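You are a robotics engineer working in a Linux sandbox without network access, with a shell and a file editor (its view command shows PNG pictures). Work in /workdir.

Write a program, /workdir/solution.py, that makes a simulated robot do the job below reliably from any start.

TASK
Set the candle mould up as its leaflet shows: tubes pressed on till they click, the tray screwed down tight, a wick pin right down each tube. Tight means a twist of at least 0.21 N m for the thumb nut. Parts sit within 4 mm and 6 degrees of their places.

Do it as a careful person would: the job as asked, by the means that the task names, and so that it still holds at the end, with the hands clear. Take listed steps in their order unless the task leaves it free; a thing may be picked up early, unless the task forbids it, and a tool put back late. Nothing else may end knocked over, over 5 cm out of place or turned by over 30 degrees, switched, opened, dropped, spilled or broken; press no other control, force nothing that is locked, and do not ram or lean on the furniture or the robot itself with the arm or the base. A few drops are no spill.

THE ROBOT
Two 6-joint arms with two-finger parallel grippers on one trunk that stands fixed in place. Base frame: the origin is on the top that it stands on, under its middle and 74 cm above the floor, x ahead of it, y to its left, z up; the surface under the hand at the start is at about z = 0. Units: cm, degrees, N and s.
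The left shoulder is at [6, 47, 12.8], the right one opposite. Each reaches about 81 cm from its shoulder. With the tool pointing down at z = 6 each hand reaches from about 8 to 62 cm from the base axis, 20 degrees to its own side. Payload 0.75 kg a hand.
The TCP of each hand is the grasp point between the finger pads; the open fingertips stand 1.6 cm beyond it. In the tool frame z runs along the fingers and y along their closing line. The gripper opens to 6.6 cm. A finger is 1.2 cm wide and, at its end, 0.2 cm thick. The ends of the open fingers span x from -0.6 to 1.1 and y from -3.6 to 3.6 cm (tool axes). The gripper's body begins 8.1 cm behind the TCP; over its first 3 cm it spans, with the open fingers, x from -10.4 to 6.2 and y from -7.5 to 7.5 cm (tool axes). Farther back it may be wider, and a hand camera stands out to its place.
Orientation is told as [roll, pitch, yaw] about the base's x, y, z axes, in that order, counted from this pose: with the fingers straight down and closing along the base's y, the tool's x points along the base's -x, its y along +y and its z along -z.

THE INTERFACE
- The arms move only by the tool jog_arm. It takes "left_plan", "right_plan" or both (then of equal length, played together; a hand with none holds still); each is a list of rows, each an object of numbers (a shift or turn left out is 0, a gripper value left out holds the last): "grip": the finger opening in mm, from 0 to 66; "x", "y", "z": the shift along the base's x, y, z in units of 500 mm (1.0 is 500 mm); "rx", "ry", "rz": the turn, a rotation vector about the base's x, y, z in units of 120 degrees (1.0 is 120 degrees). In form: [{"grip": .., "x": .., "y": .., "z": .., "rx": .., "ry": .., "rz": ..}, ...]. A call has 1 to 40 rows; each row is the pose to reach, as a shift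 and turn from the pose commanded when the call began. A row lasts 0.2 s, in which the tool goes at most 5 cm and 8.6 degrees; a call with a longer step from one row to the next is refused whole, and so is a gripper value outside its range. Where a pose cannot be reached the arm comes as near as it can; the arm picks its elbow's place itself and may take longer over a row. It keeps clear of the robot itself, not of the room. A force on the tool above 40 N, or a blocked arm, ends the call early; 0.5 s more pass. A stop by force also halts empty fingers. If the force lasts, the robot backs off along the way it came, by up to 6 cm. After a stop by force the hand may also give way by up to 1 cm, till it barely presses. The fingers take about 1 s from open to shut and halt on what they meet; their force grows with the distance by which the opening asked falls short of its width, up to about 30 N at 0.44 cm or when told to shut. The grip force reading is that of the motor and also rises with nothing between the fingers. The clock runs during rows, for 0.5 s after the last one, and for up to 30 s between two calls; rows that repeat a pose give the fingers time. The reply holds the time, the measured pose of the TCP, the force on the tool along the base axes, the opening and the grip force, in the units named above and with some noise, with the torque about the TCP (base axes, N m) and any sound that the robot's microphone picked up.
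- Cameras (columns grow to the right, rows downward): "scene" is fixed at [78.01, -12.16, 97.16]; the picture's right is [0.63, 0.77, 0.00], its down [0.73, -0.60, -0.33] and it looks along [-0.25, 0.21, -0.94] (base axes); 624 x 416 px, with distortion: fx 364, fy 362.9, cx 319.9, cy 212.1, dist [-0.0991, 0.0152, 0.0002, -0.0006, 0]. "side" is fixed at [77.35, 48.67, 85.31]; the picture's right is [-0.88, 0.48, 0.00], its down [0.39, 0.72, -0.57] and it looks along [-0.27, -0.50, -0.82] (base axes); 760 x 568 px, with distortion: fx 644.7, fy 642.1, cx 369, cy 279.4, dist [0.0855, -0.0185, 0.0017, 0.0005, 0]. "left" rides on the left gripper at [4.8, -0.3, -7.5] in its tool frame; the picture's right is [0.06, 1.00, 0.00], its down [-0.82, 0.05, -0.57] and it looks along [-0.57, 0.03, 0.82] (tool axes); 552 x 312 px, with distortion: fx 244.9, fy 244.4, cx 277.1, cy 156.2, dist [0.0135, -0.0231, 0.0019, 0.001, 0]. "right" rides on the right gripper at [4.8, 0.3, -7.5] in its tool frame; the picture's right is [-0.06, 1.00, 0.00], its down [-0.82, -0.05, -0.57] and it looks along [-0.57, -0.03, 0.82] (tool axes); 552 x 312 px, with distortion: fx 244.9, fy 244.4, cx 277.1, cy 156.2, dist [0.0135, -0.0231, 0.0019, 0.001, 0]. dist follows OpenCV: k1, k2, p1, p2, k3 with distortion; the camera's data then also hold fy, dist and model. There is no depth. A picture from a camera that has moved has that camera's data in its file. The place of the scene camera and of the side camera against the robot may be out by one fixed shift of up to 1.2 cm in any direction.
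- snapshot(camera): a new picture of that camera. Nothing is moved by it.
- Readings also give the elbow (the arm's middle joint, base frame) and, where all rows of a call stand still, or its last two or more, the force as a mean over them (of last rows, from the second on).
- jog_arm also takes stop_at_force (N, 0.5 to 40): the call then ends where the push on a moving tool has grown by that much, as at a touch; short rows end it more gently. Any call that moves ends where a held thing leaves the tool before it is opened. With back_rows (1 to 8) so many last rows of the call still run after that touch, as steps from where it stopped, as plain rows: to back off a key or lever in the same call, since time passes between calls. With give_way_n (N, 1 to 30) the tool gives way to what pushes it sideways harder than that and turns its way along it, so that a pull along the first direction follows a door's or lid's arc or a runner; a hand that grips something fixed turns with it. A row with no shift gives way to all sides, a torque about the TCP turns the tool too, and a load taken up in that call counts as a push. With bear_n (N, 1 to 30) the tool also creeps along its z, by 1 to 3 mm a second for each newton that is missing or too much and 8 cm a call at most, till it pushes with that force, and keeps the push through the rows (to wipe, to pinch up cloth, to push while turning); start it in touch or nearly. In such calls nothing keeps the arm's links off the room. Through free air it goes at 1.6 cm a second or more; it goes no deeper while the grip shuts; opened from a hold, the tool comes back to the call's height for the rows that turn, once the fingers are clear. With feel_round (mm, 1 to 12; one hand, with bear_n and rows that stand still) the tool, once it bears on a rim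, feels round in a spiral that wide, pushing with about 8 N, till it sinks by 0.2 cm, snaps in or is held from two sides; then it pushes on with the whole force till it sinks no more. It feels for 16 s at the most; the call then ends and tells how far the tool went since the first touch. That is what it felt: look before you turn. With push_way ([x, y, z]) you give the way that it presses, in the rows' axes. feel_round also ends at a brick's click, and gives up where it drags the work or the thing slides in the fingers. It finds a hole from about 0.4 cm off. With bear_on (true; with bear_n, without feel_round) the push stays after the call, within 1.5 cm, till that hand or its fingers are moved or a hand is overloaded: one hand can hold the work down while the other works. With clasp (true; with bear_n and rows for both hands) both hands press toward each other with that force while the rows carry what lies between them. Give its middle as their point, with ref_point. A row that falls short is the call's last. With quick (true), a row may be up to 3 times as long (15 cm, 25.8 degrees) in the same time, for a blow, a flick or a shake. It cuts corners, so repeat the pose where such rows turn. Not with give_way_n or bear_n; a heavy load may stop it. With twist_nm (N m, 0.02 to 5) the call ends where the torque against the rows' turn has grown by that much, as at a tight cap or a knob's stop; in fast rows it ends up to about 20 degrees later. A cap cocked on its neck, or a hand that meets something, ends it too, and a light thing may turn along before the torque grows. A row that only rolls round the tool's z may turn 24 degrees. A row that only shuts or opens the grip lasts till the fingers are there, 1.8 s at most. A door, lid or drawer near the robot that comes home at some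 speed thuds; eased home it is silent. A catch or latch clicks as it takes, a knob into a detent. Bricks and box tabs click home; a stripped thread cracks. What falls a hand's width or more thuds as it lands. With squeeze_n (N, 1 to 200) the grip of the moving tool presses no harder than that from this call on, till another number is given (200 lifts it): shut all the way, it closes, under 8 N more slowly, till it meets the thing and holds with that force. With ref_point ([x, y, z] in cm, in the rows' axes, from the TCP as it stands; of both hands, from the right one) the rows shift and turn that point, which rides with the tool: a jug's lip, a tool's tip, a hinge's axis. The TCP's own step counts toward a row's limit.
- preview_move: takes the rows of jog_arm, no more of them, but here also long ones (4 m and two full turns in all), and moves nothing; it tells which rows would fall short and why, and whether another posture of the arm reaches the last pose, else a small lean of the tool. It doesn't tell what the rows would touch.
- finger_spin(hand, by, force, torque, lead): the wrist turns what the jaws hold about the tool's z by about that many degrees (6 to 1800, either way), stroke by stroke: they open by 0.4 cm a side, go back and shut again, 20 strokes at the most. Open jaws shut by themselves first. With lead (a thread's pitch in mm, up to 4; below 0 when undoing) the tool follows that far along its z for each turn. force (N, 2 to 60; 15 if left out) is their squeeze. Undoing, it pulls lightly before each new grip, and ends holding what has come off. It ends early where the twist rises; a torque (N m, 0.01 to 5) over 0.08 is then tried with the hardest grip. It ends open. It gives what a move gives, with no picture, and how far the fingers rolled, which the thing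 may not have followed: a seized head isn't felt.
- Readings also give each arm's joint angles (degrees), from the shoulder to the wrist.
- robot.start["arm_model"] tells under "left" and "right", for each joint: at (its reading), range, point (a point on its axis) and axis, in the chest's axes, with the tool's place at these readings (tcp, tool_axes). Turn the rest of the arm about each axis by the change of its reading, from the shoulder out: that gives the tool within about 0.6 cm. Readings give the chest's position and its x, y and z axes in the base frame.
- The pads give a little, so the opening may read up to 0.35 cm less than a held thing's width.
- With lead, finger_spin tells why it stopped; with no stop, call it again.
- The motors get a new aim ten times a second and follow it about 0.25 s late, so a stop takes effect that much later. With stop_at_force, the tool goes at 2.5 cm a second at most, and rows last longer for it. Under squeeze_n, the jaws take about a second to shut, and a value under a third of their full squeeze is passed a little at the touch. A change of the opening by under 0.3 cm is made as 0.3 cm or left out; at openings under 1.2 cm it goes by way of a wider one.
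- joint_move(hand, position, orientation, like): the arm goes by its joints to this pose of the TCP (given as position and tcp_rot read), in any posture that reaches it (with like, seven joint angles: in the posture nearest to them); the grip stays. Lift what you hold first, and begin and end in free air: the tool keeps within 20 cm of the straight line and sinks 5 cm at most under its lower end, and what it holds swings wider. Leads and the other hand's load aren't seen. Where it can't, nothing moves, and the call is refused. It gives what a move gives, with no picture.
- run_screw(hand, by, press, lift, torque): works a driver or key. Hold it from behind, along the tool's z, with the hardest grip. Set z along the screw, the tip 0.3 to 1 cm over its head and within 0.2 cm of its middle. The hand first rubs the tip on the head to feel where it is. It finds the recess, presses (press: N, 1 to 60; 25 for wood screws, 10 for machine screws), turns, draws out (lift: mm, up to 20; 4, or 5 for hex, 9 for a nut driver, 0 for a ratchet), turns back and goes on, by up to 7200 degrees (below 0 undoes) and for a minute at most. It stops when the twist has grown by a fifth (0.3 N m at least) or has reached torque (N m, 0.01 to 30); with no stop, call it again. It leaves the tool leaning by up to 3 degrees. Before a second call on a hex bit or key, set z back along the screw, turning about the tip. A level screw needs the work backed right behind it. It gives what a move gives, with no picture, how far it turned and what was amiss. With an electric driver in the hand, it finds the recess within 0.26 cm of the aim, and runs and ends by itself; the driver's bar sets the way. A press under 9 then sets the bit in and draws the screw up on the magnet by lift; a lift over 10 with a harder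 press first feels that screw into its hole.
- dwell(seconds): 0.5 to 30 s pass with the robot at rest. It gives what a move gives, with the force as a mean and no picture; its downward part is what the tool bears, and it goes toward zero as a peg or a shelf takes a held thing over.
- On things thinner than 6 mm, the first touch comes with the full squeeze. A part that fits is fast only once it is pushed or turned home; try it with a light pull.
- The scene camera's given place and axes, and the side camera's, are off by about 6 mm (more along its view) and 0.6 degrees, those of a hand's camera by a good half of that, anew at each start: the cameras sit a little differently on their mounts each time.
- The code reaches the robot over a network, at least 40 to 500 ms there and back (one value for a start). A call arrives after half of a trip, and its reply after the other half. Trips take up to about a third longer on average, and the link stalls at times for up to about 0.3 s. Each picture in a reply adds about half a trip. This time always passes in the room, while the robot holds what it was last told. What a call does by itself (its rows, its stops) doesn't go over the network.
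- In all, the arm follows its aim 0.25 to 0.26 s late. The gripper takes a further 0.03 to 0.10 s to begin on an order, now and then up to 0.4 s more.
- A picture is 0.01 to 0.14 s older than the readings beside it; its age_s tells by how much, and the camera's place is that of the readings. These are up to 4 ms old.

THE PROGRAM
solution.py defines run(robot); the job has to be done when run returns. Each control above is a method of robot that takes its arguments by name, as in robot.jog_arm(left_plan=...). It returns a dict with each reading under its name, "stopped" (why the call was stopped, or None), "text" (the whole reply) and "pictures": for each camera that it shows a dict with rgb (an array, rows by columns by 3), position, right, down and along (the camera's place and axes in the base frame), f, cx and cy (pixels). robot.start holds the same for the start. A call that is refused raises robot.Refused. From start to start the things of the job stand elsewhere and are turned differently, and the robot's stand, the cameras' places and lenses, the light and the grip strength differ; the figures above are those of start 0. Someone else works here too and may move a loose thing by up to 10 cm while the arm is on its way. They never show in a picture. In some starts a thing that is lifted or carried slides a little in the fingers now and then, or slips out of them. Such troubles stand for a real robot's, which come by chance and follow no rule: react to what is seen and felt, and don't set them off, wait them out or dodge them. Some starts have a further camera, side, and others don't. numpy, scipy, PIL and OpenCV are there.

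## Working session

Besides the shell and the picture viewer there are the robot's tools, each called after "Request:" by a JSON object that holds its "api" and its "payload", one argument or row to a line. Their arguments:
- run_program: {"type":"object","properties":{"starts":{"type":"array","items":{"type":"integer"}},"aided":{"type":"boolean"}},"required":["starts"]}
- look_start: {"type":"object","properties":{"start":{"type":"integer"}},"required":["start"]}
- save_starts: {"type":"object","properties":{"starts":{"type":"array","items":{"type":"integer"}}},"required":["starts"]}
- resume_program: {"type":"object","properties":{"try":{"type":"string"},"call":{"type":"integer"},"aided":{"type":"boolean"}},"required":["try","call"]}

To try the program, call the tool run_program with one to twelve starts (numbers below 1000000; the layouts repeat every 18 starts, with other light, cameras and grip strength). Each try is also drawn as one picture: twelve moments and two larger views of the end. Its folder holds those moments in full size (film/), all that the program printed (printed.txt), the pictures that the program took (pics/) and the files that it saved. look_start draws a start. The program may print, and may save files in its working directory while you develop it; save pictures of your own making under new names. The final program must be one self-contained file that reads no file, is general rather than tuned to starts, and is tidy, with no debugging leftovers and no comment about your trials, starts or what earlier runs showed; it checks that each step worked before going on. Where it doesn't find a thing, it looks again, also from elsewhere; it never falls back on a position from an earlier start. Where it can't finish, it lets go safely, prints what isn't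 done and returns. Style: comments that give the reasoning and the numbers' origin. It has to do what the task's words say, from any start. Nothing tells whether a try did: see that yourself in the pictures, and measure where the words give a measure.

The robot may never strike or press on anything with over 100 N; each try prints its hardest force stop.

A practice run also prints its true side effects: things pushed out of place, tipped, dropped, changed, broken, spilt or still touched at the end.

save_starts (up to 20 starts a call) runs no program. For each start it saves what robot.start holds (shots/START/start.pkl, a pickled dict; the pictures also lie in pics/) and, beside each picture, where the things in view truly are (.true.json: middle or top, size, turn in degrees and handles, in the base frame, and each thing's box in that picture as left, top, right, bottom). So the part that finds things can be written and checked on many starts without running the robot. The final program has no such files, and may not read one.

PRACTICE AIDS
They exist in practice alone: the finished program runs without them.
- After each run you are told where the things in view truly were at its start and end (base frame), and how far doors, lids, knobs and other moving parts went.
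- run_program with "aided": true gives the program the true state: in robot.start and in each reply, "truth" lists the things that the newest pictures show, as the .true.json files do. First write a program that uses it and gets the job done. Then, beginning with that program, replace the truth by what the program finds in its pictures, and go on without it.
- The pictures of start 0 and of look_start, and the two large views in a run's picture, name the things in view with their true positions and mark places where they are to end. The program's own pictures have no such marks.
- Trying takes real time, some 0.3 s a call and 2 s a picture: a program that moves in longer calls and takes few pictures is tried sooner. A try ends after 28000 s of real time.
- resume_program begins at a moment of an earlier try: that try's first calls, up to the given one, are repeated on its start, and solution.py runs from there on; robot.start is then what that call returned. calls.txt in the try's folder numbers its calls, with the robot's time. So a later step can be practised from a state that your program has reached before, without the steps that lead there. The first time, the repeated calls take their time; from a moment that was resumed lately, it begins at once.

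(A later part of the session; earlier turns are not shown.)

```bash
cd /workdir; python3 -c "
import pickle,json,cv2,numpy as np,glob
for s in range(18):
    d=pickle.load(open(f'shots/{s}/start.pkl','rb'))
    print('=====',s,list(d['pictures'].keys()), d['left_position'],d['right_position'],d['chest position'], d['arm_model']['left']['point'][1], [ (c,d['pictures'][c]['rgb'].shape, d['pictures'][c]['f']) for c in d['pictures']])
    th={}
    for f in glob.glob(f'shots/{s}/pics/*scene.true.json'):
        for t in json.load(open(f))['things']:
            print('   ',t['name'],t['centre'],t['size'],t['yaw'],t['tilt'],t['foot_top_z'], [k for k in t if k not in ('name','centre','size','yaw','tilt','foot_top_z','box')])
"
```

```text
===== 0 ['scene', 'right', 'left', 'side'] [31.93, 15.4, 26.16] [31.48, -16.22, 24.03] [-0.0, -0.0, 12.79] [6.0, 47.0, 0.0] [('scene', (416, 624, 3), 364.0), ('right', (312, 552, 3), 244.9), ('left', (312, 552, 3), 244.9), ('side', (568, 760, 3), 644.7)]
    candle mould foot [41.3, 5.1, 6.6] [29.0, 7.0, 13.1] 88.0 0 [0.0, 13.1] []
    pouring tray [55.4, 4.7, 0.8] [29.2, 5.4, 1.6] 81.0 0 [0.0, 1.6] []
    wick pin [41.2, 27.4, 6.9] [1.3, 1.3, 11.9] 76.0 1 [0.9, 12.8] []
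    wick pin [42.3, 31.7, 6.9] [1.3, 1.3, 11.9] 76.0 1 [0.9, 12.8] []
    wick pin [43.3, 35.9, 6.9] [1.3, 1.3, 11.9] 76.0 1 [0.9, 12.8] []
    wick pin [44.4, 40.2, 6.9] [1.3, 1.3, 11.9] 76.0 1 [0.9, 12.8] []
    slim mould tube [52.3, -23.0, 2.3] [2.8, 2.8, 9.5] 12.0 90 [0.5, 4.0] []
    stout mould tube [54.3, -16.7, 5.7] [4.1, 4.1, 9.5] 99.0 0 [0.9, 10.4] []
    stout mould tube [48.0, -30.6, 3.0] [4.1, 4.1, 9.5] 87.0 90 [0.8, 5.1] []
    slim mould tube [42.7, -12.9, 1.4] [2.8, 2.8, 9.5] 99.0 90 [-0.4, 3.2] []
    thumb nut [46.9, 23.8, 1.7] [3.0, 3.0, 1.6] -101.0 0 [0.9, 2.5] []
    thumb nut [48.9, 36.8, 1.7] [3.0, 3.0, 1.6] -84.0 0 [0.9, 2.5] []
    candle mould leaflet [19.3, 10.2, 13.3] [42.0, 19.3, 26.5] 90.0 0 [0.0, 26.5] []
    tube board [50.5, -21.9, 1.3] [17.0, 17.0, 2.5] 99.0 0 [0.0, 2.5] []
    wick pin board [47.2, 32.6, 2.7] [18.0, 16.0, 5.4] 76.0 0 [0.0, 5.4] []
===== 1 ['scene', 'right', 'left', 'side'] [32.79, 13.45, 23.99] [31.25, -16.61, 24.1] [-0.01, -0.01, 12.8] [6.0, 47.0, 0.0] [('scene', (416, 624, 3), 347.4), ('right', (312, 552, 3), 244.9), ('left', (312, 552, 3), 244.9), ('side', (568, 760, 3), 759.5)]
    candle mould foot [44.1, 5.7, 6.6] [29.0, 7.0, 13.1] 87.0 0 [0.0, 13.1] []
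    pouring tray [61.6, 6.2, 0.8] [29.2, 5.4, 1.6] 90.0 0 [0.0, 1.6] []
    wick pin [46.2, 27.0, 6.9] [1.3, 1.3, 11.9] 86.0 1 [0.9, 12.8] []
    wick pin [46.5, 31.4, 6.9] [1.3, 1.3, 11.9] 86.0 1 [0.9, 12.8] []
    wick pin [46.8, 35.8, 6.9] [1.3, 1.3, 11.9] 86.0 1 [0.9, 12.8] []
    wick pin [47.1, 40.2, 6.9] [1.3, 1.3, 11.9] 86.0 1 [0.9, 12.8] []
    slim mould tube [56.5, -25.0, 2.3] [2.8, 2.8, 9.5] 62.0 90 [0.5, 4.1] []
    stout mould tube [69.6, -21.2, 2.1] [4.1, 4.1, 9.5] 167.0 90 [-0.8, 5.0] []
    stout mould tube [48.8, -31.4, 2.9] [4.1, 4.1, 9.5] -46.0 91 [0.3, 5.5] []
    slim mould tube [48.9, -12.0, 1.4] [2.8, 2.8, 9.5] 74.0 90 [-0.5, 3.4] []
    thumb nut [50.7, 26.4, 1.7] [3.0, 3.0, 1.6] 50.0 0 [0.9, 2.5] []
    thumb nut [60.4, 37.5, 1.2] [3.0, 3.0, 1.6] -39.0 39 [-0.7, 3.1] []
    candle mould leaflet [22.6, 10.7, 13.3] [42.0, 19.3, 26.5] 98.0 0 [0.0, 26.5] []
    tube board [51.1, -23.9, 1.3] [17.0, 17.0, 2.5] 82.0 0 [0.0, 2.5] []
    wick pin board [51.2, 33.2, 2.7] [18.0, 16.0, 5.4] 86.0 0 [0.0, 5.4] []
===== 2 ['scene', 'right', 'left', 'side'] [34.74, 7.06, 23.96] [31.19, -16.86, 27.91] [-0.01, 0.0, 12.8] [6.0, 47.0, 0.0] [('scene', (416, 624, 3), 443.8), ('right', (312, 552, 3), 244.9), ('left', (312, 552, 3), 244.9), ('side', (568, 760, 3), 759.5)]
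    candle mould foot [43.6, -0.3, 6.6] [29.0, 7.0, 13.1] 82.0 0 [0.0, 13.1] []
    pouring tray [56.4, -2.3, 0.8] [29.2, 5.4, 1.6] 92.0 0 [0.0, 1.6] []
    wick pin [41.4, 20.6, 6.9] [1.3, 1.3, 11.9] 85.0 1 [0.9, 12.8] []
    wick pin [41.8, 25.0, 6.9] [1.3, 1.3, 11.9] 85.0 1 [0.9, 12.8] []
    wick pin [42.2, 29.4, 6.9] [1.3, 1.3, 11.9] 85.0 1 [0.9, 12.8] []
    wick pin [42.5, 33.8, 6.9] [1.3, 1.3, 11.9] 85.0 1 [0.9, 12.8] []
    slim mould tube [55.4, -36.4, 2.3] [2.8, 2.8, 9.5] -73.0 90 [0.5, 4.0] []
    stout mould tube [51.2, -26.8, 3.0] [4.1, 4.1, 9.5] 2.0 90 [0.3, 5.6] []
    stout mould tube [45.9, -33.7, 5.7] [4.1, 4.1, 9.5] 91.0 0 [0.9, 10.4] []
    slim mould tube [43.9, -27.8, 2.3] [2.8, 2.8, 9.5] -129.0 90 [0.7, 3.9] []
    thumb nut [48.4, 24.9, 1.7] [3.0, 3.0, 1.6] -58.0 0 [0.9, 2.5] []
    thumb nut [57.1, 29.8, 0.8] [3.0, 3.0, 1.6] 13.0 0 [0.0, 1.6] []
    candle mould leaflet [22.5, -5.3, 13.3] [42.0, 19.3, 26.5] 95.0 0 [0.0, 26.5] []
    wick pin board [46.5, 26.7, 2.7] [18.0, 16.0, 5.4] 85.0 0 [0.0, 5.4] []
    tube board [50.3, -29.1, 1.3] [17.0, 17.0, 2.5] 91.0 0 [0.0, 2.5] []
===== 3 ['scene', 'right', 'left', 'side'] [33.42, 11.89, 24.01] [32.15, -14.84, 24.04] [0.02, -0.02, 12.79] [6.0, 47.0, 0.0] [('scene', (416, 624, 3), 519.0), ('right', (312, 552, 3), 244.9), ('left', (312, 552, 3), 244.9), ('side', (568, 760, 3), 594.9)]
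    candle mould foot [35.0, 4.8, 6.6] [29.0, 7.0, 13.1] 95.0 0 [0.0, 13.1] []
    pouring tray [49.6, 5.8, 0.8] [29.2, 5.4, 1.6] 79.0 0 [0.0, 1.6] []
    wick pin [36.5, 26.1, 6.9] [1.3, 1.3, 11.9] 87.0 1 [0.9, 12.8] []
    wick pin [36.7, 30.5, 6.9] [1.3, 1.3, 11.9] 87.0 1 [0.9, 12.8] []
    wick pin [36.9, 34.9, 6.9] [1.3, 1.3, 11.9] 87.0 1 [0.9, 12.8] []
    wick pin [37.2, 39.3, 6.9] [1.3, 1.3, 11.9] 87.0 1 [0.9, 12.8] []
    slim mould tube [44.8, -29.7, 2.3] [2.8, 2.8, 9.5] 26.0 91 [0.5, 4.1] []
    stout mould tube [46.7, -17.2, 5.7] [4.1, 4.1, 9.5] 86.0 0 [0.9, 10.4] []
    stout mould tube [33.7, -28.5, 2.9] [4.1, 4.1, 9.5] 19.0 90 [0.4, 5.4] []
    slim mould tube [37.3, -19.5, 2.3] [2.8, 2.8, 9.5] -118.0 90 [0.5, 4.1] []
    thumb nut [44.0, 31.6, 1.7] [3.0, 3.0, 1.6] 0.0 0 [0.9, 2.5] []
    thumb nut [48.1, 24.3, 1.7] [3.0, 3.0, 1.6] 134.0 0 [0.9, 2.5] []
    candle mould leaflet [17.0, 4.9, 13.3] [42.0, 19.3, 26.5] 87.0 0 [0.0, 26.5] []
    tube board [41.9, -21.3, 1.3] [17.0, 17.0, 2.5] 86.0 0 [0.0, 2.5] []
    wick pin board [41.4, 32.4, 2.7] [18.0, 16.0, 5.4] 87.0 0 [0.0, 5.4] []
===== 4 ['scene', 'right', 'left', 'side'] [32.73, 13.66, 23.98] [32.49, -14.12, 23.97] [-0.01, -0.01, 12.81] [6.0, 47.0, 0.0] [('scene', (416, 624, 3), 519.0), ('right', (312, 552, 3), 244.9), ('left', (312, 552, 3), 244.9), ('side', (568, 760, 3), 759.5)]
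    candle mould foot [45.3, 5.4, 6.6] [29.0, 7.0, 13.1] 83.0 0 [0.0, 13.1] []
    pouring tray [61.4, 8.3, 0.8] [29.2, 5.4, 1.6] 88.0 0 [0.0, 1.6] []
    wick pin [50.7, 29.3, 6.9] [1.3, 1.3, 11.9] 86.0 1 [0.9, 12.8] []
    wick pin [51.0, 33.7, 6.9] [1.3, 1.3, 11.9] 86.0 1 [0.9, 12.8] []
    wick pin [51.3, 38.1, 6.9] [1.3, 1.3, 11.9] 86.0 1 [0.9, 12.8] []
    wick pin [51.6, 42.5, 6.9] [1.3, 1.3, 11.9] 86.0 1 [0.9, 12.8] []
    slim mould tube [60.5, -22.6, 2.3] [2.8, 2.8, 9.5] 61.0 90 [0.8, 3.9] []
    stout mould tube [57.7, -17.2, 5.7] [4.1, 4.1, 9.5] 104.0 0 [0.9, 10.4] []
    stout mould tube [45.1, -24.1, 2.8] [4.1, 4.1, 9.5] 124.0 80 [-0.9, 6.5] []
    slim mould tube [49.3, -10.3, 1.4] [2.8, 2.8, 9.5] -76.0 90 [-0.1, 2.9] []
    thumb nut [44.3, 43.4, 0.8] [3.0, 3.0, 1.6] 14.0 0 [0.0, 1.6] []
    thumb nut [43.7, 34.5, 0.8] [3.0, 3.0, 1.6] 162.0 0 [0.0, 1.6] []
    candle mould leaflet [26.5, 10.7, 13.3] [42.0, 19.3, 26.5] 92.0 0 [0.0, 26.5] []
    tube board [54.4, -22.6, 1.3] [17.0, 17.0, 2.5] 104.0 0 [0.0, 2.5] []
    wick pin board [55.7, 35.5, 2.7] [18.0, 16.0, 5.4] 86.0 0 [0.0, 5.4] []
===== 5 ['scene', 'right', 'left', 'side'] [32.94, 13.22, 26.62] [31.0, -17.16, 26.7] [-0.01, -0.01, 12.81] [6.0, 47.0, 0.0] [('scene', (416, 624, 3), 429.4), ('right', (312, 552, 3), 244.9), ('left', (312, 552, 3), 244.9), ('side', (568, 760, 3), 759.5)]
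    candle mould foot [49.2, 1.4, 6.6] [29.0, 7.0, 13.1] 112.0 0 [0.0, 13.1] []
    pouring tray [63.1, 1.8, 0.8] [29.2, 5.4, 1.6] 94.0 0 [0.0, 1.6] []
    wick pin [49.9, 23.4, 6.9] [1.3, 1.3, 11.9] 91.0 1 [0.9, 12.8] []
    wick pin [49.8, 27.8, 6.9] [1.3, 1.3, 11.9] 91.0 1 [0.9, 12.8] []
    wick pin [49.7, 32.2, 6.9] [1.3, 1.3, 11.9] 91.0 1 [0.9, 12.8] []
    wick pin [49.7, 36.6, 6.9] [1.3, 1.3, 11.9] 91.0 1 [0.9, 12.8] []
    slim mould tube [59.4, -49.6, 1.4] [2.8, 2.8, 9.5] 71.0 90 [-0.6, 3.4] []
    stout mould tube [62.1, -22.7, 5.7] [4.1, 4.1, 9.5] 85.0 0 [0.9, 10.4] []
    stout mould tube [54.2, -27.9, 3.0] [4.1, 4.1, 9.5] -120.0 90 [0.2, 5.7] []
    slim mould tube [51.0, -20.4, 2.3] [2.8, 2.8, 9.5] -40.0 90 [0.5, 4.0] []
    thumb nut [56.7, 33.4, 1.7] [3.0, 3.0, 1.6] -16.0 0 [0.9, 2.5] []
    thumb nut [63.0, 35.9, 1.3] [3.0, 3.0, 1.6] 34.0 47 [-0.7, 3.3] []
    candle mould leaflet [28.4, -1.9, 13.3] [42.0, 19.3, 26.5] 88.0 0 [0.0, 26.5] []
    wick pin board [54.3, 30.0, 2.7] [18.0, 16.0, 5.4] 91.0 0 [0.0, 5.4] []
    tube board [57.3, -26.8, 1.3] [17.0, 17.0, 2.5] 85.0 0 [0.0, 2.5] []
===== 6 ['scene', 'right', 'left', 'side'] [32.04, 15.11, 24.06] [32.11, -15.06, 26.47] [-0.02, 0.0, 12.8] [6.0, 47.0, 0.0] [('scene', (416, 624, 3), 448.9), ('right', (312, 552, 3), 244.9), ('left', (312, 552, 3), 244.9), ('side', (568, 760, 3), 479.5)]
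    candle mould foot [44.8, 6.0, 6.6] [29.0, 7.0, 13.1] 83.0 0 [0.0, 13.1] []
    pouring tray [56.2, 2.7, 0.8] [29.2, 5.4, 1.6] 95.0 0 [0.0, 1.6] []
    wick pin [48.8, 27.1, 6.9] [1.3, 1.3, 11.9] 87.0 1 [0.9, 12.8] []
    wick pin [49.0, 31.5, 6.9] [1.3, 1.3, 11.9] 87.0 1 [0.9, 12.8] []
    wick pin [49.2, 35.9, 6.9] [1.3, 1.3, 11.9] 87.0 1 [0.9, 12.8] []
    wick pin [49.4, 40.3, 6.9] [1.3, 1.3, 11.9] 87.0 1 [0.9, 12.8] []
    slim mould tube [64.2, -41.9, 1.4] [2.8, 2.8, 9.5] 93.0 90 [-0.1, 3.0] []
    stout mould tube [71.4, -15.7, 2.1] [4.1, 4.1, 9.5] -180.0 90 [-0.4, 4.5] []
    stout mould tube [49.1, -29.1, 5.7] [4.1, 4.1, 9.5] 95.0 0 [0.9, 10.4] []
    slim mould tube [54.2, -21.5, 2.3] [2.8, 2.8, 9.5] -135.0 90 [0.9, 3.7] []
    thumb nut [57.9, 42.9, 1.3] [3.0, 3.0, 1.6] -26.0 48 [-0.8, 3.4] []
    thumb nut [44.2, 27.5, 1.0] [3.0, 3.0, 1.6] 37.0 12 [-0.3, 2.2] []
    candle mould leaflet [24.2, 4.9, 13.3] [42.0, 19.3, 26.5] 94.0 0 [0.0, 26.5] []
    wick pin board [53.7, 33.4, 2.7] [18.0, 16.0, 5.4] 87.0 0 [0.0, 5.4] []
    tube board [53.2, -24.2, 1.3] [17.0, 17.0, 2.5] 95.0 0 [0.0, 2.5] []
===== 7 ['scene', 'right', 'left', 'side'] [35.09, 5.42, 24.24] [33.97, -24.5, 27.69] [0.01, 0.01, 12.79] [6.0, 47.0, 0.0] [('scene', (416, 624, 3), 457.4), ('right', (312, 552, 3), 244.9), ('left', (312, 552, 3), 244.9), ('side', (568, 760, 3), 759.5)]
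    candle mould foot [46.0, -0.7, 6.6] [29.0, 7.0, 13.1] 90.0 0 [0.0, 13.1] []
    pouring tray [59.7, 1.6, 0.8] [29.2, 5.4, 1.6] 77.0 0 [0.0, 1.6] []
    wick pin [46.4, 21.6, 6.9] [1.3, 1.3, 11.9] 87.0 1 [0.9, 12.8] []
    wick pin [46.6, 26.0, 6.9] [1.3, 1.3, 11.9] 87.0 1 [0.9, 12.8] []
    wick pin [46.8, 30.4, 6.9] [1.3, 1.3, 11.9] 87.0 1 [0.9, 12.8] []
    wick pin [47.0, 34.8, 6.9] [1.3, 1.3, 11.9] 87.0 1 [0.9, 12.8] []
    slim mould tube [60.0, -33.7, 2.3] [2.8, 2.8, 9.5] 159.0 90 [0.5, 4.0] []
    stout mould tube [58.4, -26.5, 2.9] [4.1, 4.1, 9.5] 110.0 89 [0.4, 5.5] []
    stout mould tube [46.1, -35.8, 2.9] [4.1, 4.1, 9.5] 93.0 90 [0.5, 5.3] []
    slim mould tube [44.6, -27.0, 2.3] [2.8, 2.8, 9.5] 99.0 89 [0.5, 4.1] []
    thumb nut [62.0, 20.8, 0.8] [3.0, 3.0, 1.6] 160.0 0 [0.0, 1.6] []
    thumb nut [51.2, 27.8, 1.7] [3.0, 3.0, 1.6] -22.0 0 [0.9, 2.5] []
    candle mould leaflet [24.9, -0.5, 13.3] [42.0, 19.3, 26.5] 96.0 0 [0.0, 26.5] []
    tube board [52.4, -27.5, 1.3] [17.0, 17.0, 2.5] 92.0 0 [0.0, 2.5] []
    wick pin board [51.2, 27.9, 2.7] [18.0, 16.0, 5.4] 87.0 0 [0.0, 5.4] []
===== 8 ['scene', 'right', 'left', 'side'] [27.31, 63.37, 28.36] [32.55, -13.82, 24.07] [-0.0, 0.0, 12.8] [6.0, 47.0, 0.0] [('scene', (416, 624, 3), 462.5), ('right', (312, 552, 3), 244.9), ('left', (312, 552, 3), 244.9), ('side', (568, 760, 3), 616.5)]
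    candle mould foot [54.7, 1.1, 6.6] [29.0, 7.0, 13.1] 90.0 0 [0.0, 13.1] []
    pouring tray [64.8, -0.6, 0.8] [29.2, 5.4, 1.6] 94.0 0 [0.0, 1.6] []
    wick pin [55.1, 23.1, 6.9] [1.3, 1.3, 11.9] 80.0 1 [0.9, 12.8] []
    wick pin [55.9, 27.4, 6.9] [1.3, 1.3, 11.9] 80.0 1 [0.9, 12.8] []
    wick pin [56.6, 31.7, 6.9] [1.3, 1.3, 11.9] 80.0 1 [0.9, 12.8] []
    wick pin [57.4, 36.1, 6.9] [1.3, 1.3, 11.9] 80.0 1 [0.9, 12.8] []
    slim mould tube [59.1, -33.1, 2.3] [2.8, 2.8, 9.5] -19.0 90 [0.5, 4.1] []
    stout mould tube [61.8, -23.1, 5.7] [4.1, 4.1, 9.5] 101.0 0 [0.9, 10.4] []
    stout mould tube [47.5, -27.8, 2.6] [4.1, 4.1, 9.5] 127.0 83 [-0.4, 5.7] []
    slim mould tube [49.1, -22.0, 2.3] [2.8, 2.8, 9.5] -86.0 91 [0.5, 4.1] []
    thumb nut [48.6, 34.9, 0.8] [3.0, 3.0, 1.6] -118.0 0 [0.0, 1.6] []
    thumb nut [51.6, 28.5, 1.2] [3.0, 3.0, 1.6] 85.0 40 [-0.6, 2.9] []
    candle mould leaflet [27.7, 0.4, 13.3] [42.0, 19.3, 26.5] 102.0 0 [0.0, 26.5] []
    tube board [58.2, -28.3, 1.3] [17.0, 17.0, 2.5] 101.0 0 [0.0, 2.5] []
===== 9 ['scene', 'right', 'left', 'side'] [31.91, 15.37, 26.14] [32.12, -15.08, 26.48] [-0.0, 0.01, 12.81] [6.0, 47.0, 0.0] [('scene', (416, 624, 3), 451.2), ('right', (312, 552, 3), 244.9), ('left', (312, 552, 3), 244.9), ('side', (568, 760, 3), 642.8)]
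    candle mould foot [43.4, 5.7, 6.6] [29.0, 7.0, 13.1] 75.0 0 [0.0, 13.1] []
    pouring tray [59.7, 4.0, 0.8] [29.2, 5.4, 1.6] 107.0 0 [0.0, 1.6] []
    wick pin [43.8, 27.7, 6.9] [1.3, 1.3, 11.9] 90.0 1 [0.9, 12.8] []
    wick pin [43.8, 32.1, 6.9] [1.3, 1.3, 11.9] 90.0 1 [0.9, 12.8] []
    wick pin [43.8, 36.5, 6.9] [1.3, 1.3, 11.9] 90.0 1 [0.9, 12.8] []
    wick pin [43.9, 40.9, 6.9] [1.3, 1.3, 11.9] 90.0 1 [0.9, 12.8] []
    slim mould tube [59.7, -30.1, 2.3] [2.8, 2.8, 9.5] 11.0 89 [0.5, 4.1] []
    stout mould tube [57.0, -21.4, 5.7] [4.1, 4.1, 9.5] 84.0 0 [0.9, 10.4] []
    stout mould tube [51.0, -26.9, 3.0] [4.1, 4.1, 9.5] 27.0 90 [0.3, 5.6] []
    slim mould tube [44.5, -16.4, 2.3] [2.8, 2.8, 9.5] -104.0 89 [0.5, 4.1] []
    thumb nut [51.5, 34.1, 1.7] [3.0, 3.0, 1.6] -85.0 0 [0.9, 2.5] []
    thumb nut [61.7, 32.8, 0.8] [3.0, 3.0, 1.6] 174.0 0 [0.0, 1.6] []
    candle mould leaflet [21.9, 4.3, 13.3] [42.0, 19.3, 26.5] 81.0 0 [0.0, 26.5] []
    wick pin board [48.4, 34.2, 2.7] [18.0, 16.0, 5.4] 90.0 0 [0.0, 5.4] []
    tube board [52.0, -25.4, 1.3] [17.0, 17.0, 2.5] 84.0 0 [0.0, 2.5] []
===== 10 ['scene', 'right', 'left', 'side'] [33.07, 12.75, 24.07] [28.84, -20.62, 28.18] [-0.01, -0.02, 12.81] [6.0, 47.0, 0.0] [('scene', (416, 624, 3), 435.2), ('right', (312, 552, 3), 244.9), ('left', (312, 552, 3), 244.9), ('side', (568, 760, 3), 567.0)]
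    candle mould foot [44.7, -0.6, 6.6] [29.0, 7.0, 13.1] 87.0 0 [0.0, 13.1] []
    pouring tray [58.9, -0.6, 0.8] [29.2, 5.4, 1.6] 85.0 0 [0.0, 1.6] []
    wick pin [49.3, 21.9, 6.9] [1.3, 1.3, 11.9] 84.0 1 [0.9, 12.8] []
    wick pin [49.8, 26.3, 6.9] [1.3, 1.3, 11.9] 84.0 1 [0.9, 12.8] []
    wick pin [50.3, 30.6, 6.9] [1.3, 1.3, 11.9] 84.0 1 [0.9, 12.8] []
    wick pin [50.8, 35.0, 6.9] [1.3, 1.3, 11.9] 84.0 1 [0.9, 12.8] []
    slim mould tube [57.5, -32.6, 5.7] [2.8, 2.8, 9.5] 97.0 0 [0.9, 10.4] []
    stout mould tube [54.1, -27.7, 3.0] [4.1, 4.1, 9.5] -101.0 90 [0.8, 5.1] []
    stout mould tube [31.9, -37.5, 2.1] [4.1, 4.1, 9.5] 14.0 90 [-0.7, 4.9] []
    slim mould tube [43.9, -21.8, 2.3] [2.8, 2.8, 9.5] 92.0 89 [0.5, 4.1] []
    thumb nut [62.6, 19.7, 1.2] [3.0, 3.0, 1.6] -122.0 39 [-0.7, 3.1] []
    thumb nut [44.2, 36.3, 0.8] [3.0, 3.0, 1.6] -118.0 0 [0.0, 1.6] []
    candle mould leaflet [24.5, 4.4, 13.3] [42.0, 19.3, 26.5] 100.0 0 [0.0, 26.5] []
    wick pin board [54.5, 27.9, 2.7] [18.0, 16.0, 5.4] 84.0 0 [0.0, 5.4] []
    tube board [52.5, -28.7, 1.3] [17.0, 17.0, 2.5] 97.0 0 [0.0, 2.5] []
===== 11 ['scene', 'right', 'left', 'side'] [27.75, 8.48, 28.41] [31.64, -16.01, 24.11] [0.01, 0.0, 12.79] [6.0, 47.0, 0.0] [('scene', (416, 624, 3), 430.9), ('right', (312, 552, 3), 244.9), ('left', (312, 552, 3), 244.9), ('side', (568, 760, 3), 664.6)]
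    candle mould foot [43.6, 5.5, 6.6] [29.0, 7.0, 13.1] 81.0 0 [0.0, 13.1] []
    pouring tray [57.5, 4.1, 0.8] [29.2, 5.4, 1.6] 89.0 0 [0.0, 1.6] []
    wick pin [46.8, 27.2, 6.9] [1.3, 1.3, 11.9] 90.0 1 [0.9, 12.8] []
    wick pin [46.8, 31.6, 6.9] [1.3, 1.3, 11.9] 90.0 1 [0.9, 12.8] []
    wick pin [46.8, 36.0, 6.9] [1.3, 1.3, 11.9] 90.0 1 [0.9, 12.8] []
    wick pin [46.8, 40.4, 6.9] [1.3, 1.3, 11.9] 90.0 1 [0.9, 12.8] []
    slim mould tube [55.4, -35.6, 1.4] [2.8, 2.8, 9.5] 88.0 90 [-0.1, 3.0] []
    stout mould tube [57.6, -14.6, 3.0] [4.1, 4.1, 9.5] -124.0 90 [0.9, 5.1] []
    stout mould tube [43.6, -29.4, 2.9] [4.1, 4.1, 9.5] 4.0 90 [0.4, 5.4] []
    slim mould tube [50.9, -20.9, 2.3] [2.8, 2.8, 9.5] 80.0 90 [0.7, 3.9] []
    thumb nut [56.7, 33.4, 1.7] [3.0, 3.0, 1.6] -154.0 0 [0.9, 2.5] []
    thumb nut [60.2, 25.0, 1.2] [3.0, 3.0, 1.6] -129.0 43 [-0.8, 3.2] []
    candle mould leaflet [23.6, 3.4, 13.3] [42.0, 19.3, 26.5] 94.0 0 [0.0, 26.5] []
    tube board [51.6, -22.3, 1.3] [17.0, 17.0, 2.5] 89.0 0 [0.0, 2.5] []
    wick pin board [51.4, 33.7, 2.7] [18.0, 16.0, 5.4] 90.0 0 [0.0, 5.4] []
===== 12 ['scene', 'right', 'left', 'side'] [35.79, 68.26, 26.17] [30.68, -17.68, 24.12] [-0.0, 0.02, 12.81] [6.0, 47.0, 0.0] [('scene', (416, 624, 3), 409.2), ('right', (312, 552, 3), 244.9), ('left', (312, 552, 3), 244.9), ('side', (568, 760, 3), 751.2)]
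    candle mould foot [44.8, 0.1, 6.6] [29.0, 7.0, 13.1] 74.0 0 [0.0, 13.1] []
    pouring tray [62.3, -2.3, 0.8] [29.2, 5.4, 1.6] 86.0 0 [0.0, 1.6] []
    wick pin [50.8, 21.0, 6.9] [1.3, 1.3, 11.9] 94.0 1 [0.9, 12.8] []
    wick pin [50.5, 25.4, 6.9] [1.3, 1.3, 11.9] 94.0 1 [0.9, 12.8] []
    wick pin [50.2, 29.8, 6.9] [1.3, 1.3, 11.9] 94.0 1 [0.9, 12.8] []
    wick pin [49.9, 34.2, 6.9] [1.3, 1.3, 11.9] 94.0 1 [0.9, 12.8] []
    slim mould tube [62.5, -32.7, 2.3] [2.8, 2.8, 9.5] 44.0 91 [0.5, 4.1] []
    stout mould tube [61.4, -26.7, 5.7] [4.1, 4.1, 9.5] 73.0 0 [0.9, 10.4] []
    stout mould tube [49.2, -26.0, 2.9] [4.1, 4.1, 9.5] 72.0 90 [0.4, 5.4] []
    slim mould tube [55.7, -25.8, 2.3] [2.8, 2.8, 9.5] 162.0 90 [0.6, 4.0] []
    thumb nut [61.6, 28.6, 1.7] [3.0, 3.0, 1.6] -1.0 0 [0.9, 2.5] []
    thumb nut [45.5, 35.9, 1.2] [3.0, 3.0, 1.6] 23.0 42 [-0.6, 3.0] []
    candle mould leaflet [22.5, -5.1, 13.3] [42.0, 19.3, 26.5] 84.0 0 [0.0, 26.5] []
    tube board [55.8, -29.6, 1.3] [17.0, 17.0, 2.5] 73.0 0 [0.0, 2.5] []
===== 13 ['scene', 'right', 'left', 'side'] [33.0, 12.99, 24.02] [33.48, -11.53, 23.96] [0.0, 0.03, 12.81] [6.0, 47.0, 0.0] [('scene', (416, 624, 3), 519.0), ('right', (312, 552, 3), 244.9), ('left', (312, 552, 3), 244.9), ('side', (568, 760, 3), 759.5)]
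    candle mould foot [46.9, 5.3, 6.6] [29.0, 7.0, 13.1] 90.0 0 [0.0, 13.1] []
    pouring tray [59.1, 3.0, 0.8] [29.2, 5.4, 1.6] -105.0 0 [0.0, 1.6] []
    wick pin [46.3, 26.4, 6.9] [1.3, 1.3, 11.9] 90.0 1 [0.9, 12.8] []
    wick pin [46.3, 30.8, 6.9] [1.3, 1.3, 11.9] 90.0 1 [0.9, 12.8] []
    wick pin [46.3, 35.2, 6.9] [1.3, 1.3, 11.9] 90.0 1 [0.9, 12.8] []
    wick pin [46.3, 39.6, 6.9] [1.3, 1.3, 11.9] 90.0 1 [0.9, 12.8] []
    slim mould tube [53.3, -29.7, 2.3] [2.8, 2.8, 9.5] -6.0 90 [0.5, 4.0] []
    stout mould tube [59.0, -22.0, 2.9] [4.1, 4.1, 9.5] 133.0 91 [0.3, 5.5] []
    stout mould tube [30.2, -28.6, 2.1] [4.1, 4.1, 9.5] -5.0 90 [-0.2, 4.3] []
    slim mould tube [43.3, -10.8, 1.4] [2.8, 2.8, 9.5] -89.0 90 [-0.6, 3.4] []
    thumb nut [62.1, 28.7, 0.8] [3.0, 3.0, 1.6] 15.0 0 [0.0, 1.6] []
    thumb nut [57.0, 37.9, 1.7] [3.0, 3.0, 1.6] 90.0 0 [0.9, 2.5] []
    candle mould leaflet [26.8, 9.3, 13.3] [42.0, 19.3, 26.5] 92.0 0 [0.0, 26.5] []
    tube board [51.1, -23.6, 1.3] [17.0, 17.0, 2.5] 96.0 0 [0.0, 2.5] []
    wick pin board [50.9, 32.9, 2.7] [18.0, 16.0, 5.4] 90.0 0 [0.0, 5.4] []
===== 14 ['scene', 'right', 'left', 'side'] [31.48, 16.29, 24.11] [32.04, -15.06, 28.16] [0.01, 0.01, 12.82] [6.0, 47.0, 0.0] [('scene', (416, 624, 3), 422.1), ('right', (312, 552, 3), 244.9), ('left', (312, 552, 3), 244.9), ('side', (568, 760, 3), 543.2)]
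    candle mould foot [44.4, 6.8, 6.6] [29.0, 7.0, 13.1] -91.0 0 [0.0, 13.1] []
    pouring tray [62.6, 6.7, 0.8] [29.2, 5.4, 1.6] -106.0 0 [0.0, 1.6] []
    wick pin [46.6, 26.1, 6.9] [1.3, 1.3, 11.9] 88.0 1 [0.9, 12.8] []
    wick pin [46.8, 30.5, 6.9] [1.3, 1.3, 11.9] 88.0 1 [0.9, 12.8] []
    wick pin [46.9, 34.9, 6.9] [1.3, 1.3, 11.9] 88.0 1 [0.9, 12.8] []
    wick pin [47.1, 39.3, 6.9] [1.3, 1.3, 11.9] 88.0 1 [0.9, 12.8] []
    slim mould tube [70.7, -37.0, 1.4] [2.8, 2.8, 9.5] -44.0 91 [-0.4, 3.2] []
    stout mould tube [59.7, -5.0, 2.4] [4.1, 4.1, 9.5] -102.0 90 [-0.4, 5.1] []
    stout mould tube [35.0, -28.0, 2.1] [4.1, 4.1, 9.5] 4.0 90 [0.0, 4.2] []
    slim mould tube [45.1, -18.2, 2.3] [2.8, 2.8, 9.5] -123.0 80 [-0.5, 5.0] []
    thumb nut [50.9, 26.3, 1.7] [3.0, 3.0, 1.6] 149.0 0 [0.9, 2.5] []
    thumb nut [55.7, 40.5, 1.7] [3.0, 3.0, 1.6] 118.0 0 [0.9, 2.5] []
    candle mould leaflet [22.7, 0.3, 13.3] [42.0, 19.3, 26.5] 106.0 0 [0.0, 26.5] []
    wick pin board [51.4, 32.5, 2.7] [18.0, 16.0, 5.4] 88.0 0 [0.0, 5.4] []
    tube board [53.9, -21.0, 1.3] [17.0, 17.0, 2.5] 85.0 0 [0.0, 2.5] []
===== 15 ['scene', 'right', 'left', 'side'] [32.55, 14.03, 24.11] [32.76, -71.77, 22.69] [0.02, -0.01, 12.78] [6.0, 47.0, 0.0] [('scene', (416, 624, 3), 471.6), ('right', (312, 552, 3), 244.9), ('left', (312, 552, 3), 244.9), ('side', (568, 760, 3), 759.5)]
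    candle mould foot [43.6, 6.9, 6.6] [29.0, 7.0, 13.1] 113.0 0 [0.0, 13.1] []
    pouring tray [60.0, 3.8, 0.8] [29.2, 5.4, 1.6] 98.0 0 [0.0, 1.6] []
    wick pin [47.8, 26.0, 6.9] [1.3, 1.3, 11.9] 93.0 1 [0.9, 12.8] []
    wick pin [47.6, 30.4, 6.9] [1.3, 1.3, 11.9] 93.0 1 [0.9, 12.8] []
    wick pin [47.3, 34.8, 6.9] [1.3, 1.3, 11.9] 93.0 1 [0.9, 12.8] []
    wick pin [47.1, 39.2, 6.9] [1.3, 1.3, 11.9] 93.0 1 [0.9, 12.8] []
    slim mould tube [62.0, -26.1, 2.3] [2.8, 2.8, 9.5] -145.0 90 [0.8, 3.8] []
    stout mould tube [63.7, -12.0, 2.2] [4.1, 4.1, 9.5] 61.0 92 [-0.5, 5.0] []
    stout mould tube [52.4, -26.3, 3.0] [4.1, 4.1, 9.5] 80.0 90 [0.4, 5.6] []
    slim mould tube [53.9, -17.7, 2.3] [2.8, 2.8, 9.5] -2.0 90 [0.5, 4.1] []
    thumb nut [54.5, 41.4, 1.7] [3.0, 3.0, 1.6] 7.0 0 [0.9, 2.5] []
    thumb nut [55.6, 28.4, 1.7] [3.0, 3.0, 1.6] 5.0 0 [0.9, 2.5] []
    candle mould leaflet [23.1, 10.5, 13.3] [42.0, 19.3, 26.5] 91.0 0 [0.0, 26.5] []
    wick pin board [52.0, 32.7, 2.7] [18.0, 16.0, 5.4] 93.0 0 [0.0, 5.4] []
===== 16 ['scene', 'right', 'left', 'side'] [32.75, 13.45, 24.05] [32.61, -72.11, 26.37] [-0.02, -0.01, 12.8] [6.0, 47.0, 0.0] [('scene', (416, 624, 3), 421.5), ('right', (312, 552, 3), 244.9), ('left', (312, 552, 3), 244.9), ('side', (568, 760, 3), 759.5)]
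    candle mould foot [44.8, 5.1, 6.6] [29.0, 7.0, 13.1] 90.0 0 [0.0, 13.1] []
    pouring tray [57.2, 5.9, 0.8] [29.2, 5.4, 1.6] 79.0 0 [0.0, 1.6] []
    wick pin [47.0, 29.3, 6.9] [1.3, 1.3, 11.9] 71.0 1 [0.9, 12.8] []
    wick pin [48.5, 33.5, 6.9] [1.3, 1.3, 11.9] 71.0 1 [0.9, 12.8] []
    wick pin [49.9, 37.6, 6.9] [1.3, 1.3, 11.9] 71.0 1 [0.9, 12.8] []
    wick pin [51.3, 41.8, 6.9] [1.3, 1.3, 11.9] 71.0 1 [0.9, 12.8] []
    slim mould tube [55.4, -30.2, 2.3] [2.8, 2.8, 9.5] -12.0 90 [0.7, 3.9] []
    stout mould tube [54.9, -19.5, 3.0] [4.1, 4.1, 9.5] -173.0 90 [0.2, 5.8] []
    stout mould tube [43.0, -19.2, 2.5] [4.1, 4.1, 9.5] 82.0 96 [-0.5, 5.6] []
    slim mould tube [47.5, -14.7, 2.3] [2.8, 2.8, 9.5] 87.0 90 [0.5, 4.0] []
    thumb nut [59.3, 28.0, 1.7] [3.0, 3.0, 1.6] 43.0 0 [0.9, 2.5] []
    thumb nut [56.2, 38.5, 1.7] [3.0, 3.0, 1.6] -64.0 0 [0.9, 2.5] []
    candle mould leaflet [23.0, 10.7, 13.3] [42.0, 19.3, 26.5] 83.0 0 [0.0, 26.5] []
    wick pin board [53.5, 34.0, 2.7] [18.0, 16.0, 5.4] 71.0 0 [0.0, 5.4] []
===== 17 ['scene', 'right', 'left', 'side'] [34.84, 6.39, 23.85] [30.48, -18.01, 24.08] [-0.01, 0.0, 12.78] [6.0, 47.0, 0.0] [('scene', (416, 624, 3), 404.3), ('right', (312, 552, 3), 244.9), ('left', (312, 552, 3), 244.9), ('side', (568, 760, 3), 632.1)]
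    candle mould foot [44.4, -3.4, 6.6] [29.0, 7.0, 13.1] 90.0 0 [0.0, 13.1] []
    pouring tray [56.4, -3.9, 0.8] [29.2, 5.4, 1.6] 74.0 0 [0.0, 1.6] []
    wick pin [51.5, 17.6, 6.9] [1.3, 1.3, 11.9] 81.0 1 [0.9, 12.8] []
    wick pin [52.2, 21.9, 6.9] [1.3, 1.3, 11.9] 81.0 1 [0.9, 12.8] []
    wick pin [52.9, 26.3, 6.9] [1.3, 1.3, 11.9] 81.0 1 [0.9, 12.8] []
    wick pin [53.6, 30.6, 6.9] [1.3, 1.3, 11.9] 81.0 1 [0.9, 12.8] []
    slim mould tube [56.3, -38.0, 2.3] [2.8, 2.8, 9.5] -154.0 91 [0.5, 4.1] []
    stout mould tube [61.1, -28.7, 3.0] [4.1, 4.1, 9.5] 94.0 90 [0.6, 5.3] []
    stout mould tube [50.1, -34.5, 5.7] [4.1, 4.1, 9.5] 91.0 0 [0.9, 10.4] []
    slim mould tube [53.0, -28.8, 2.3] [2.8, 2.8, 9.5] -177.0 90 [0.8, 3.9] []
    thumb nut [59.0, 14.4, 1.7] [3.0, 3.0, 1.6] -88.0 0 [0.9, 2.5] []
    thumb nut [44.8, 20.0, 0.8] [3.0, 3.0, 1.6] -178.0 0 [0.0, 1.6] []
    candle mould leaflet [26.1, -1.4, 13.3] [42.0, 19.3, 26.5] 98.0 0 [0.0, 26.5] []
    wick pin board [57.0, 23.3, 2.7] [18.0, 16.0, 5.4] 81.0 0 [0.0, 5.4] []
    tube board [54.5, -29.9, 1.3] [17.0, 17.0, 2.5] 91.0 0 [0.0, 2.5] []
```

```bash
cd /workdir; mkdir -p view; python3 -c "
import pickle,json,cv2,numpy as np,glob
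for g in range(3):
    ims=[]
    for s in range(g*6,g*6+6):
        im=cv2.imread(f'shots/{s}/pics/000_scene.png')
        im=cv2.resize(im,(780,520),interpolation=cv2.INTER_CUBIC)
        cv2.putText(im,str(s),(10,30),0,1,(0,255,0),2)
        ims.append(im)
    cv2.imwrite(f'view/scenes{g}.png',np.vstack([np.hstack(ims[i:i+2]) for i in (0,2,4)]))
"
```

```text
(no output)
```

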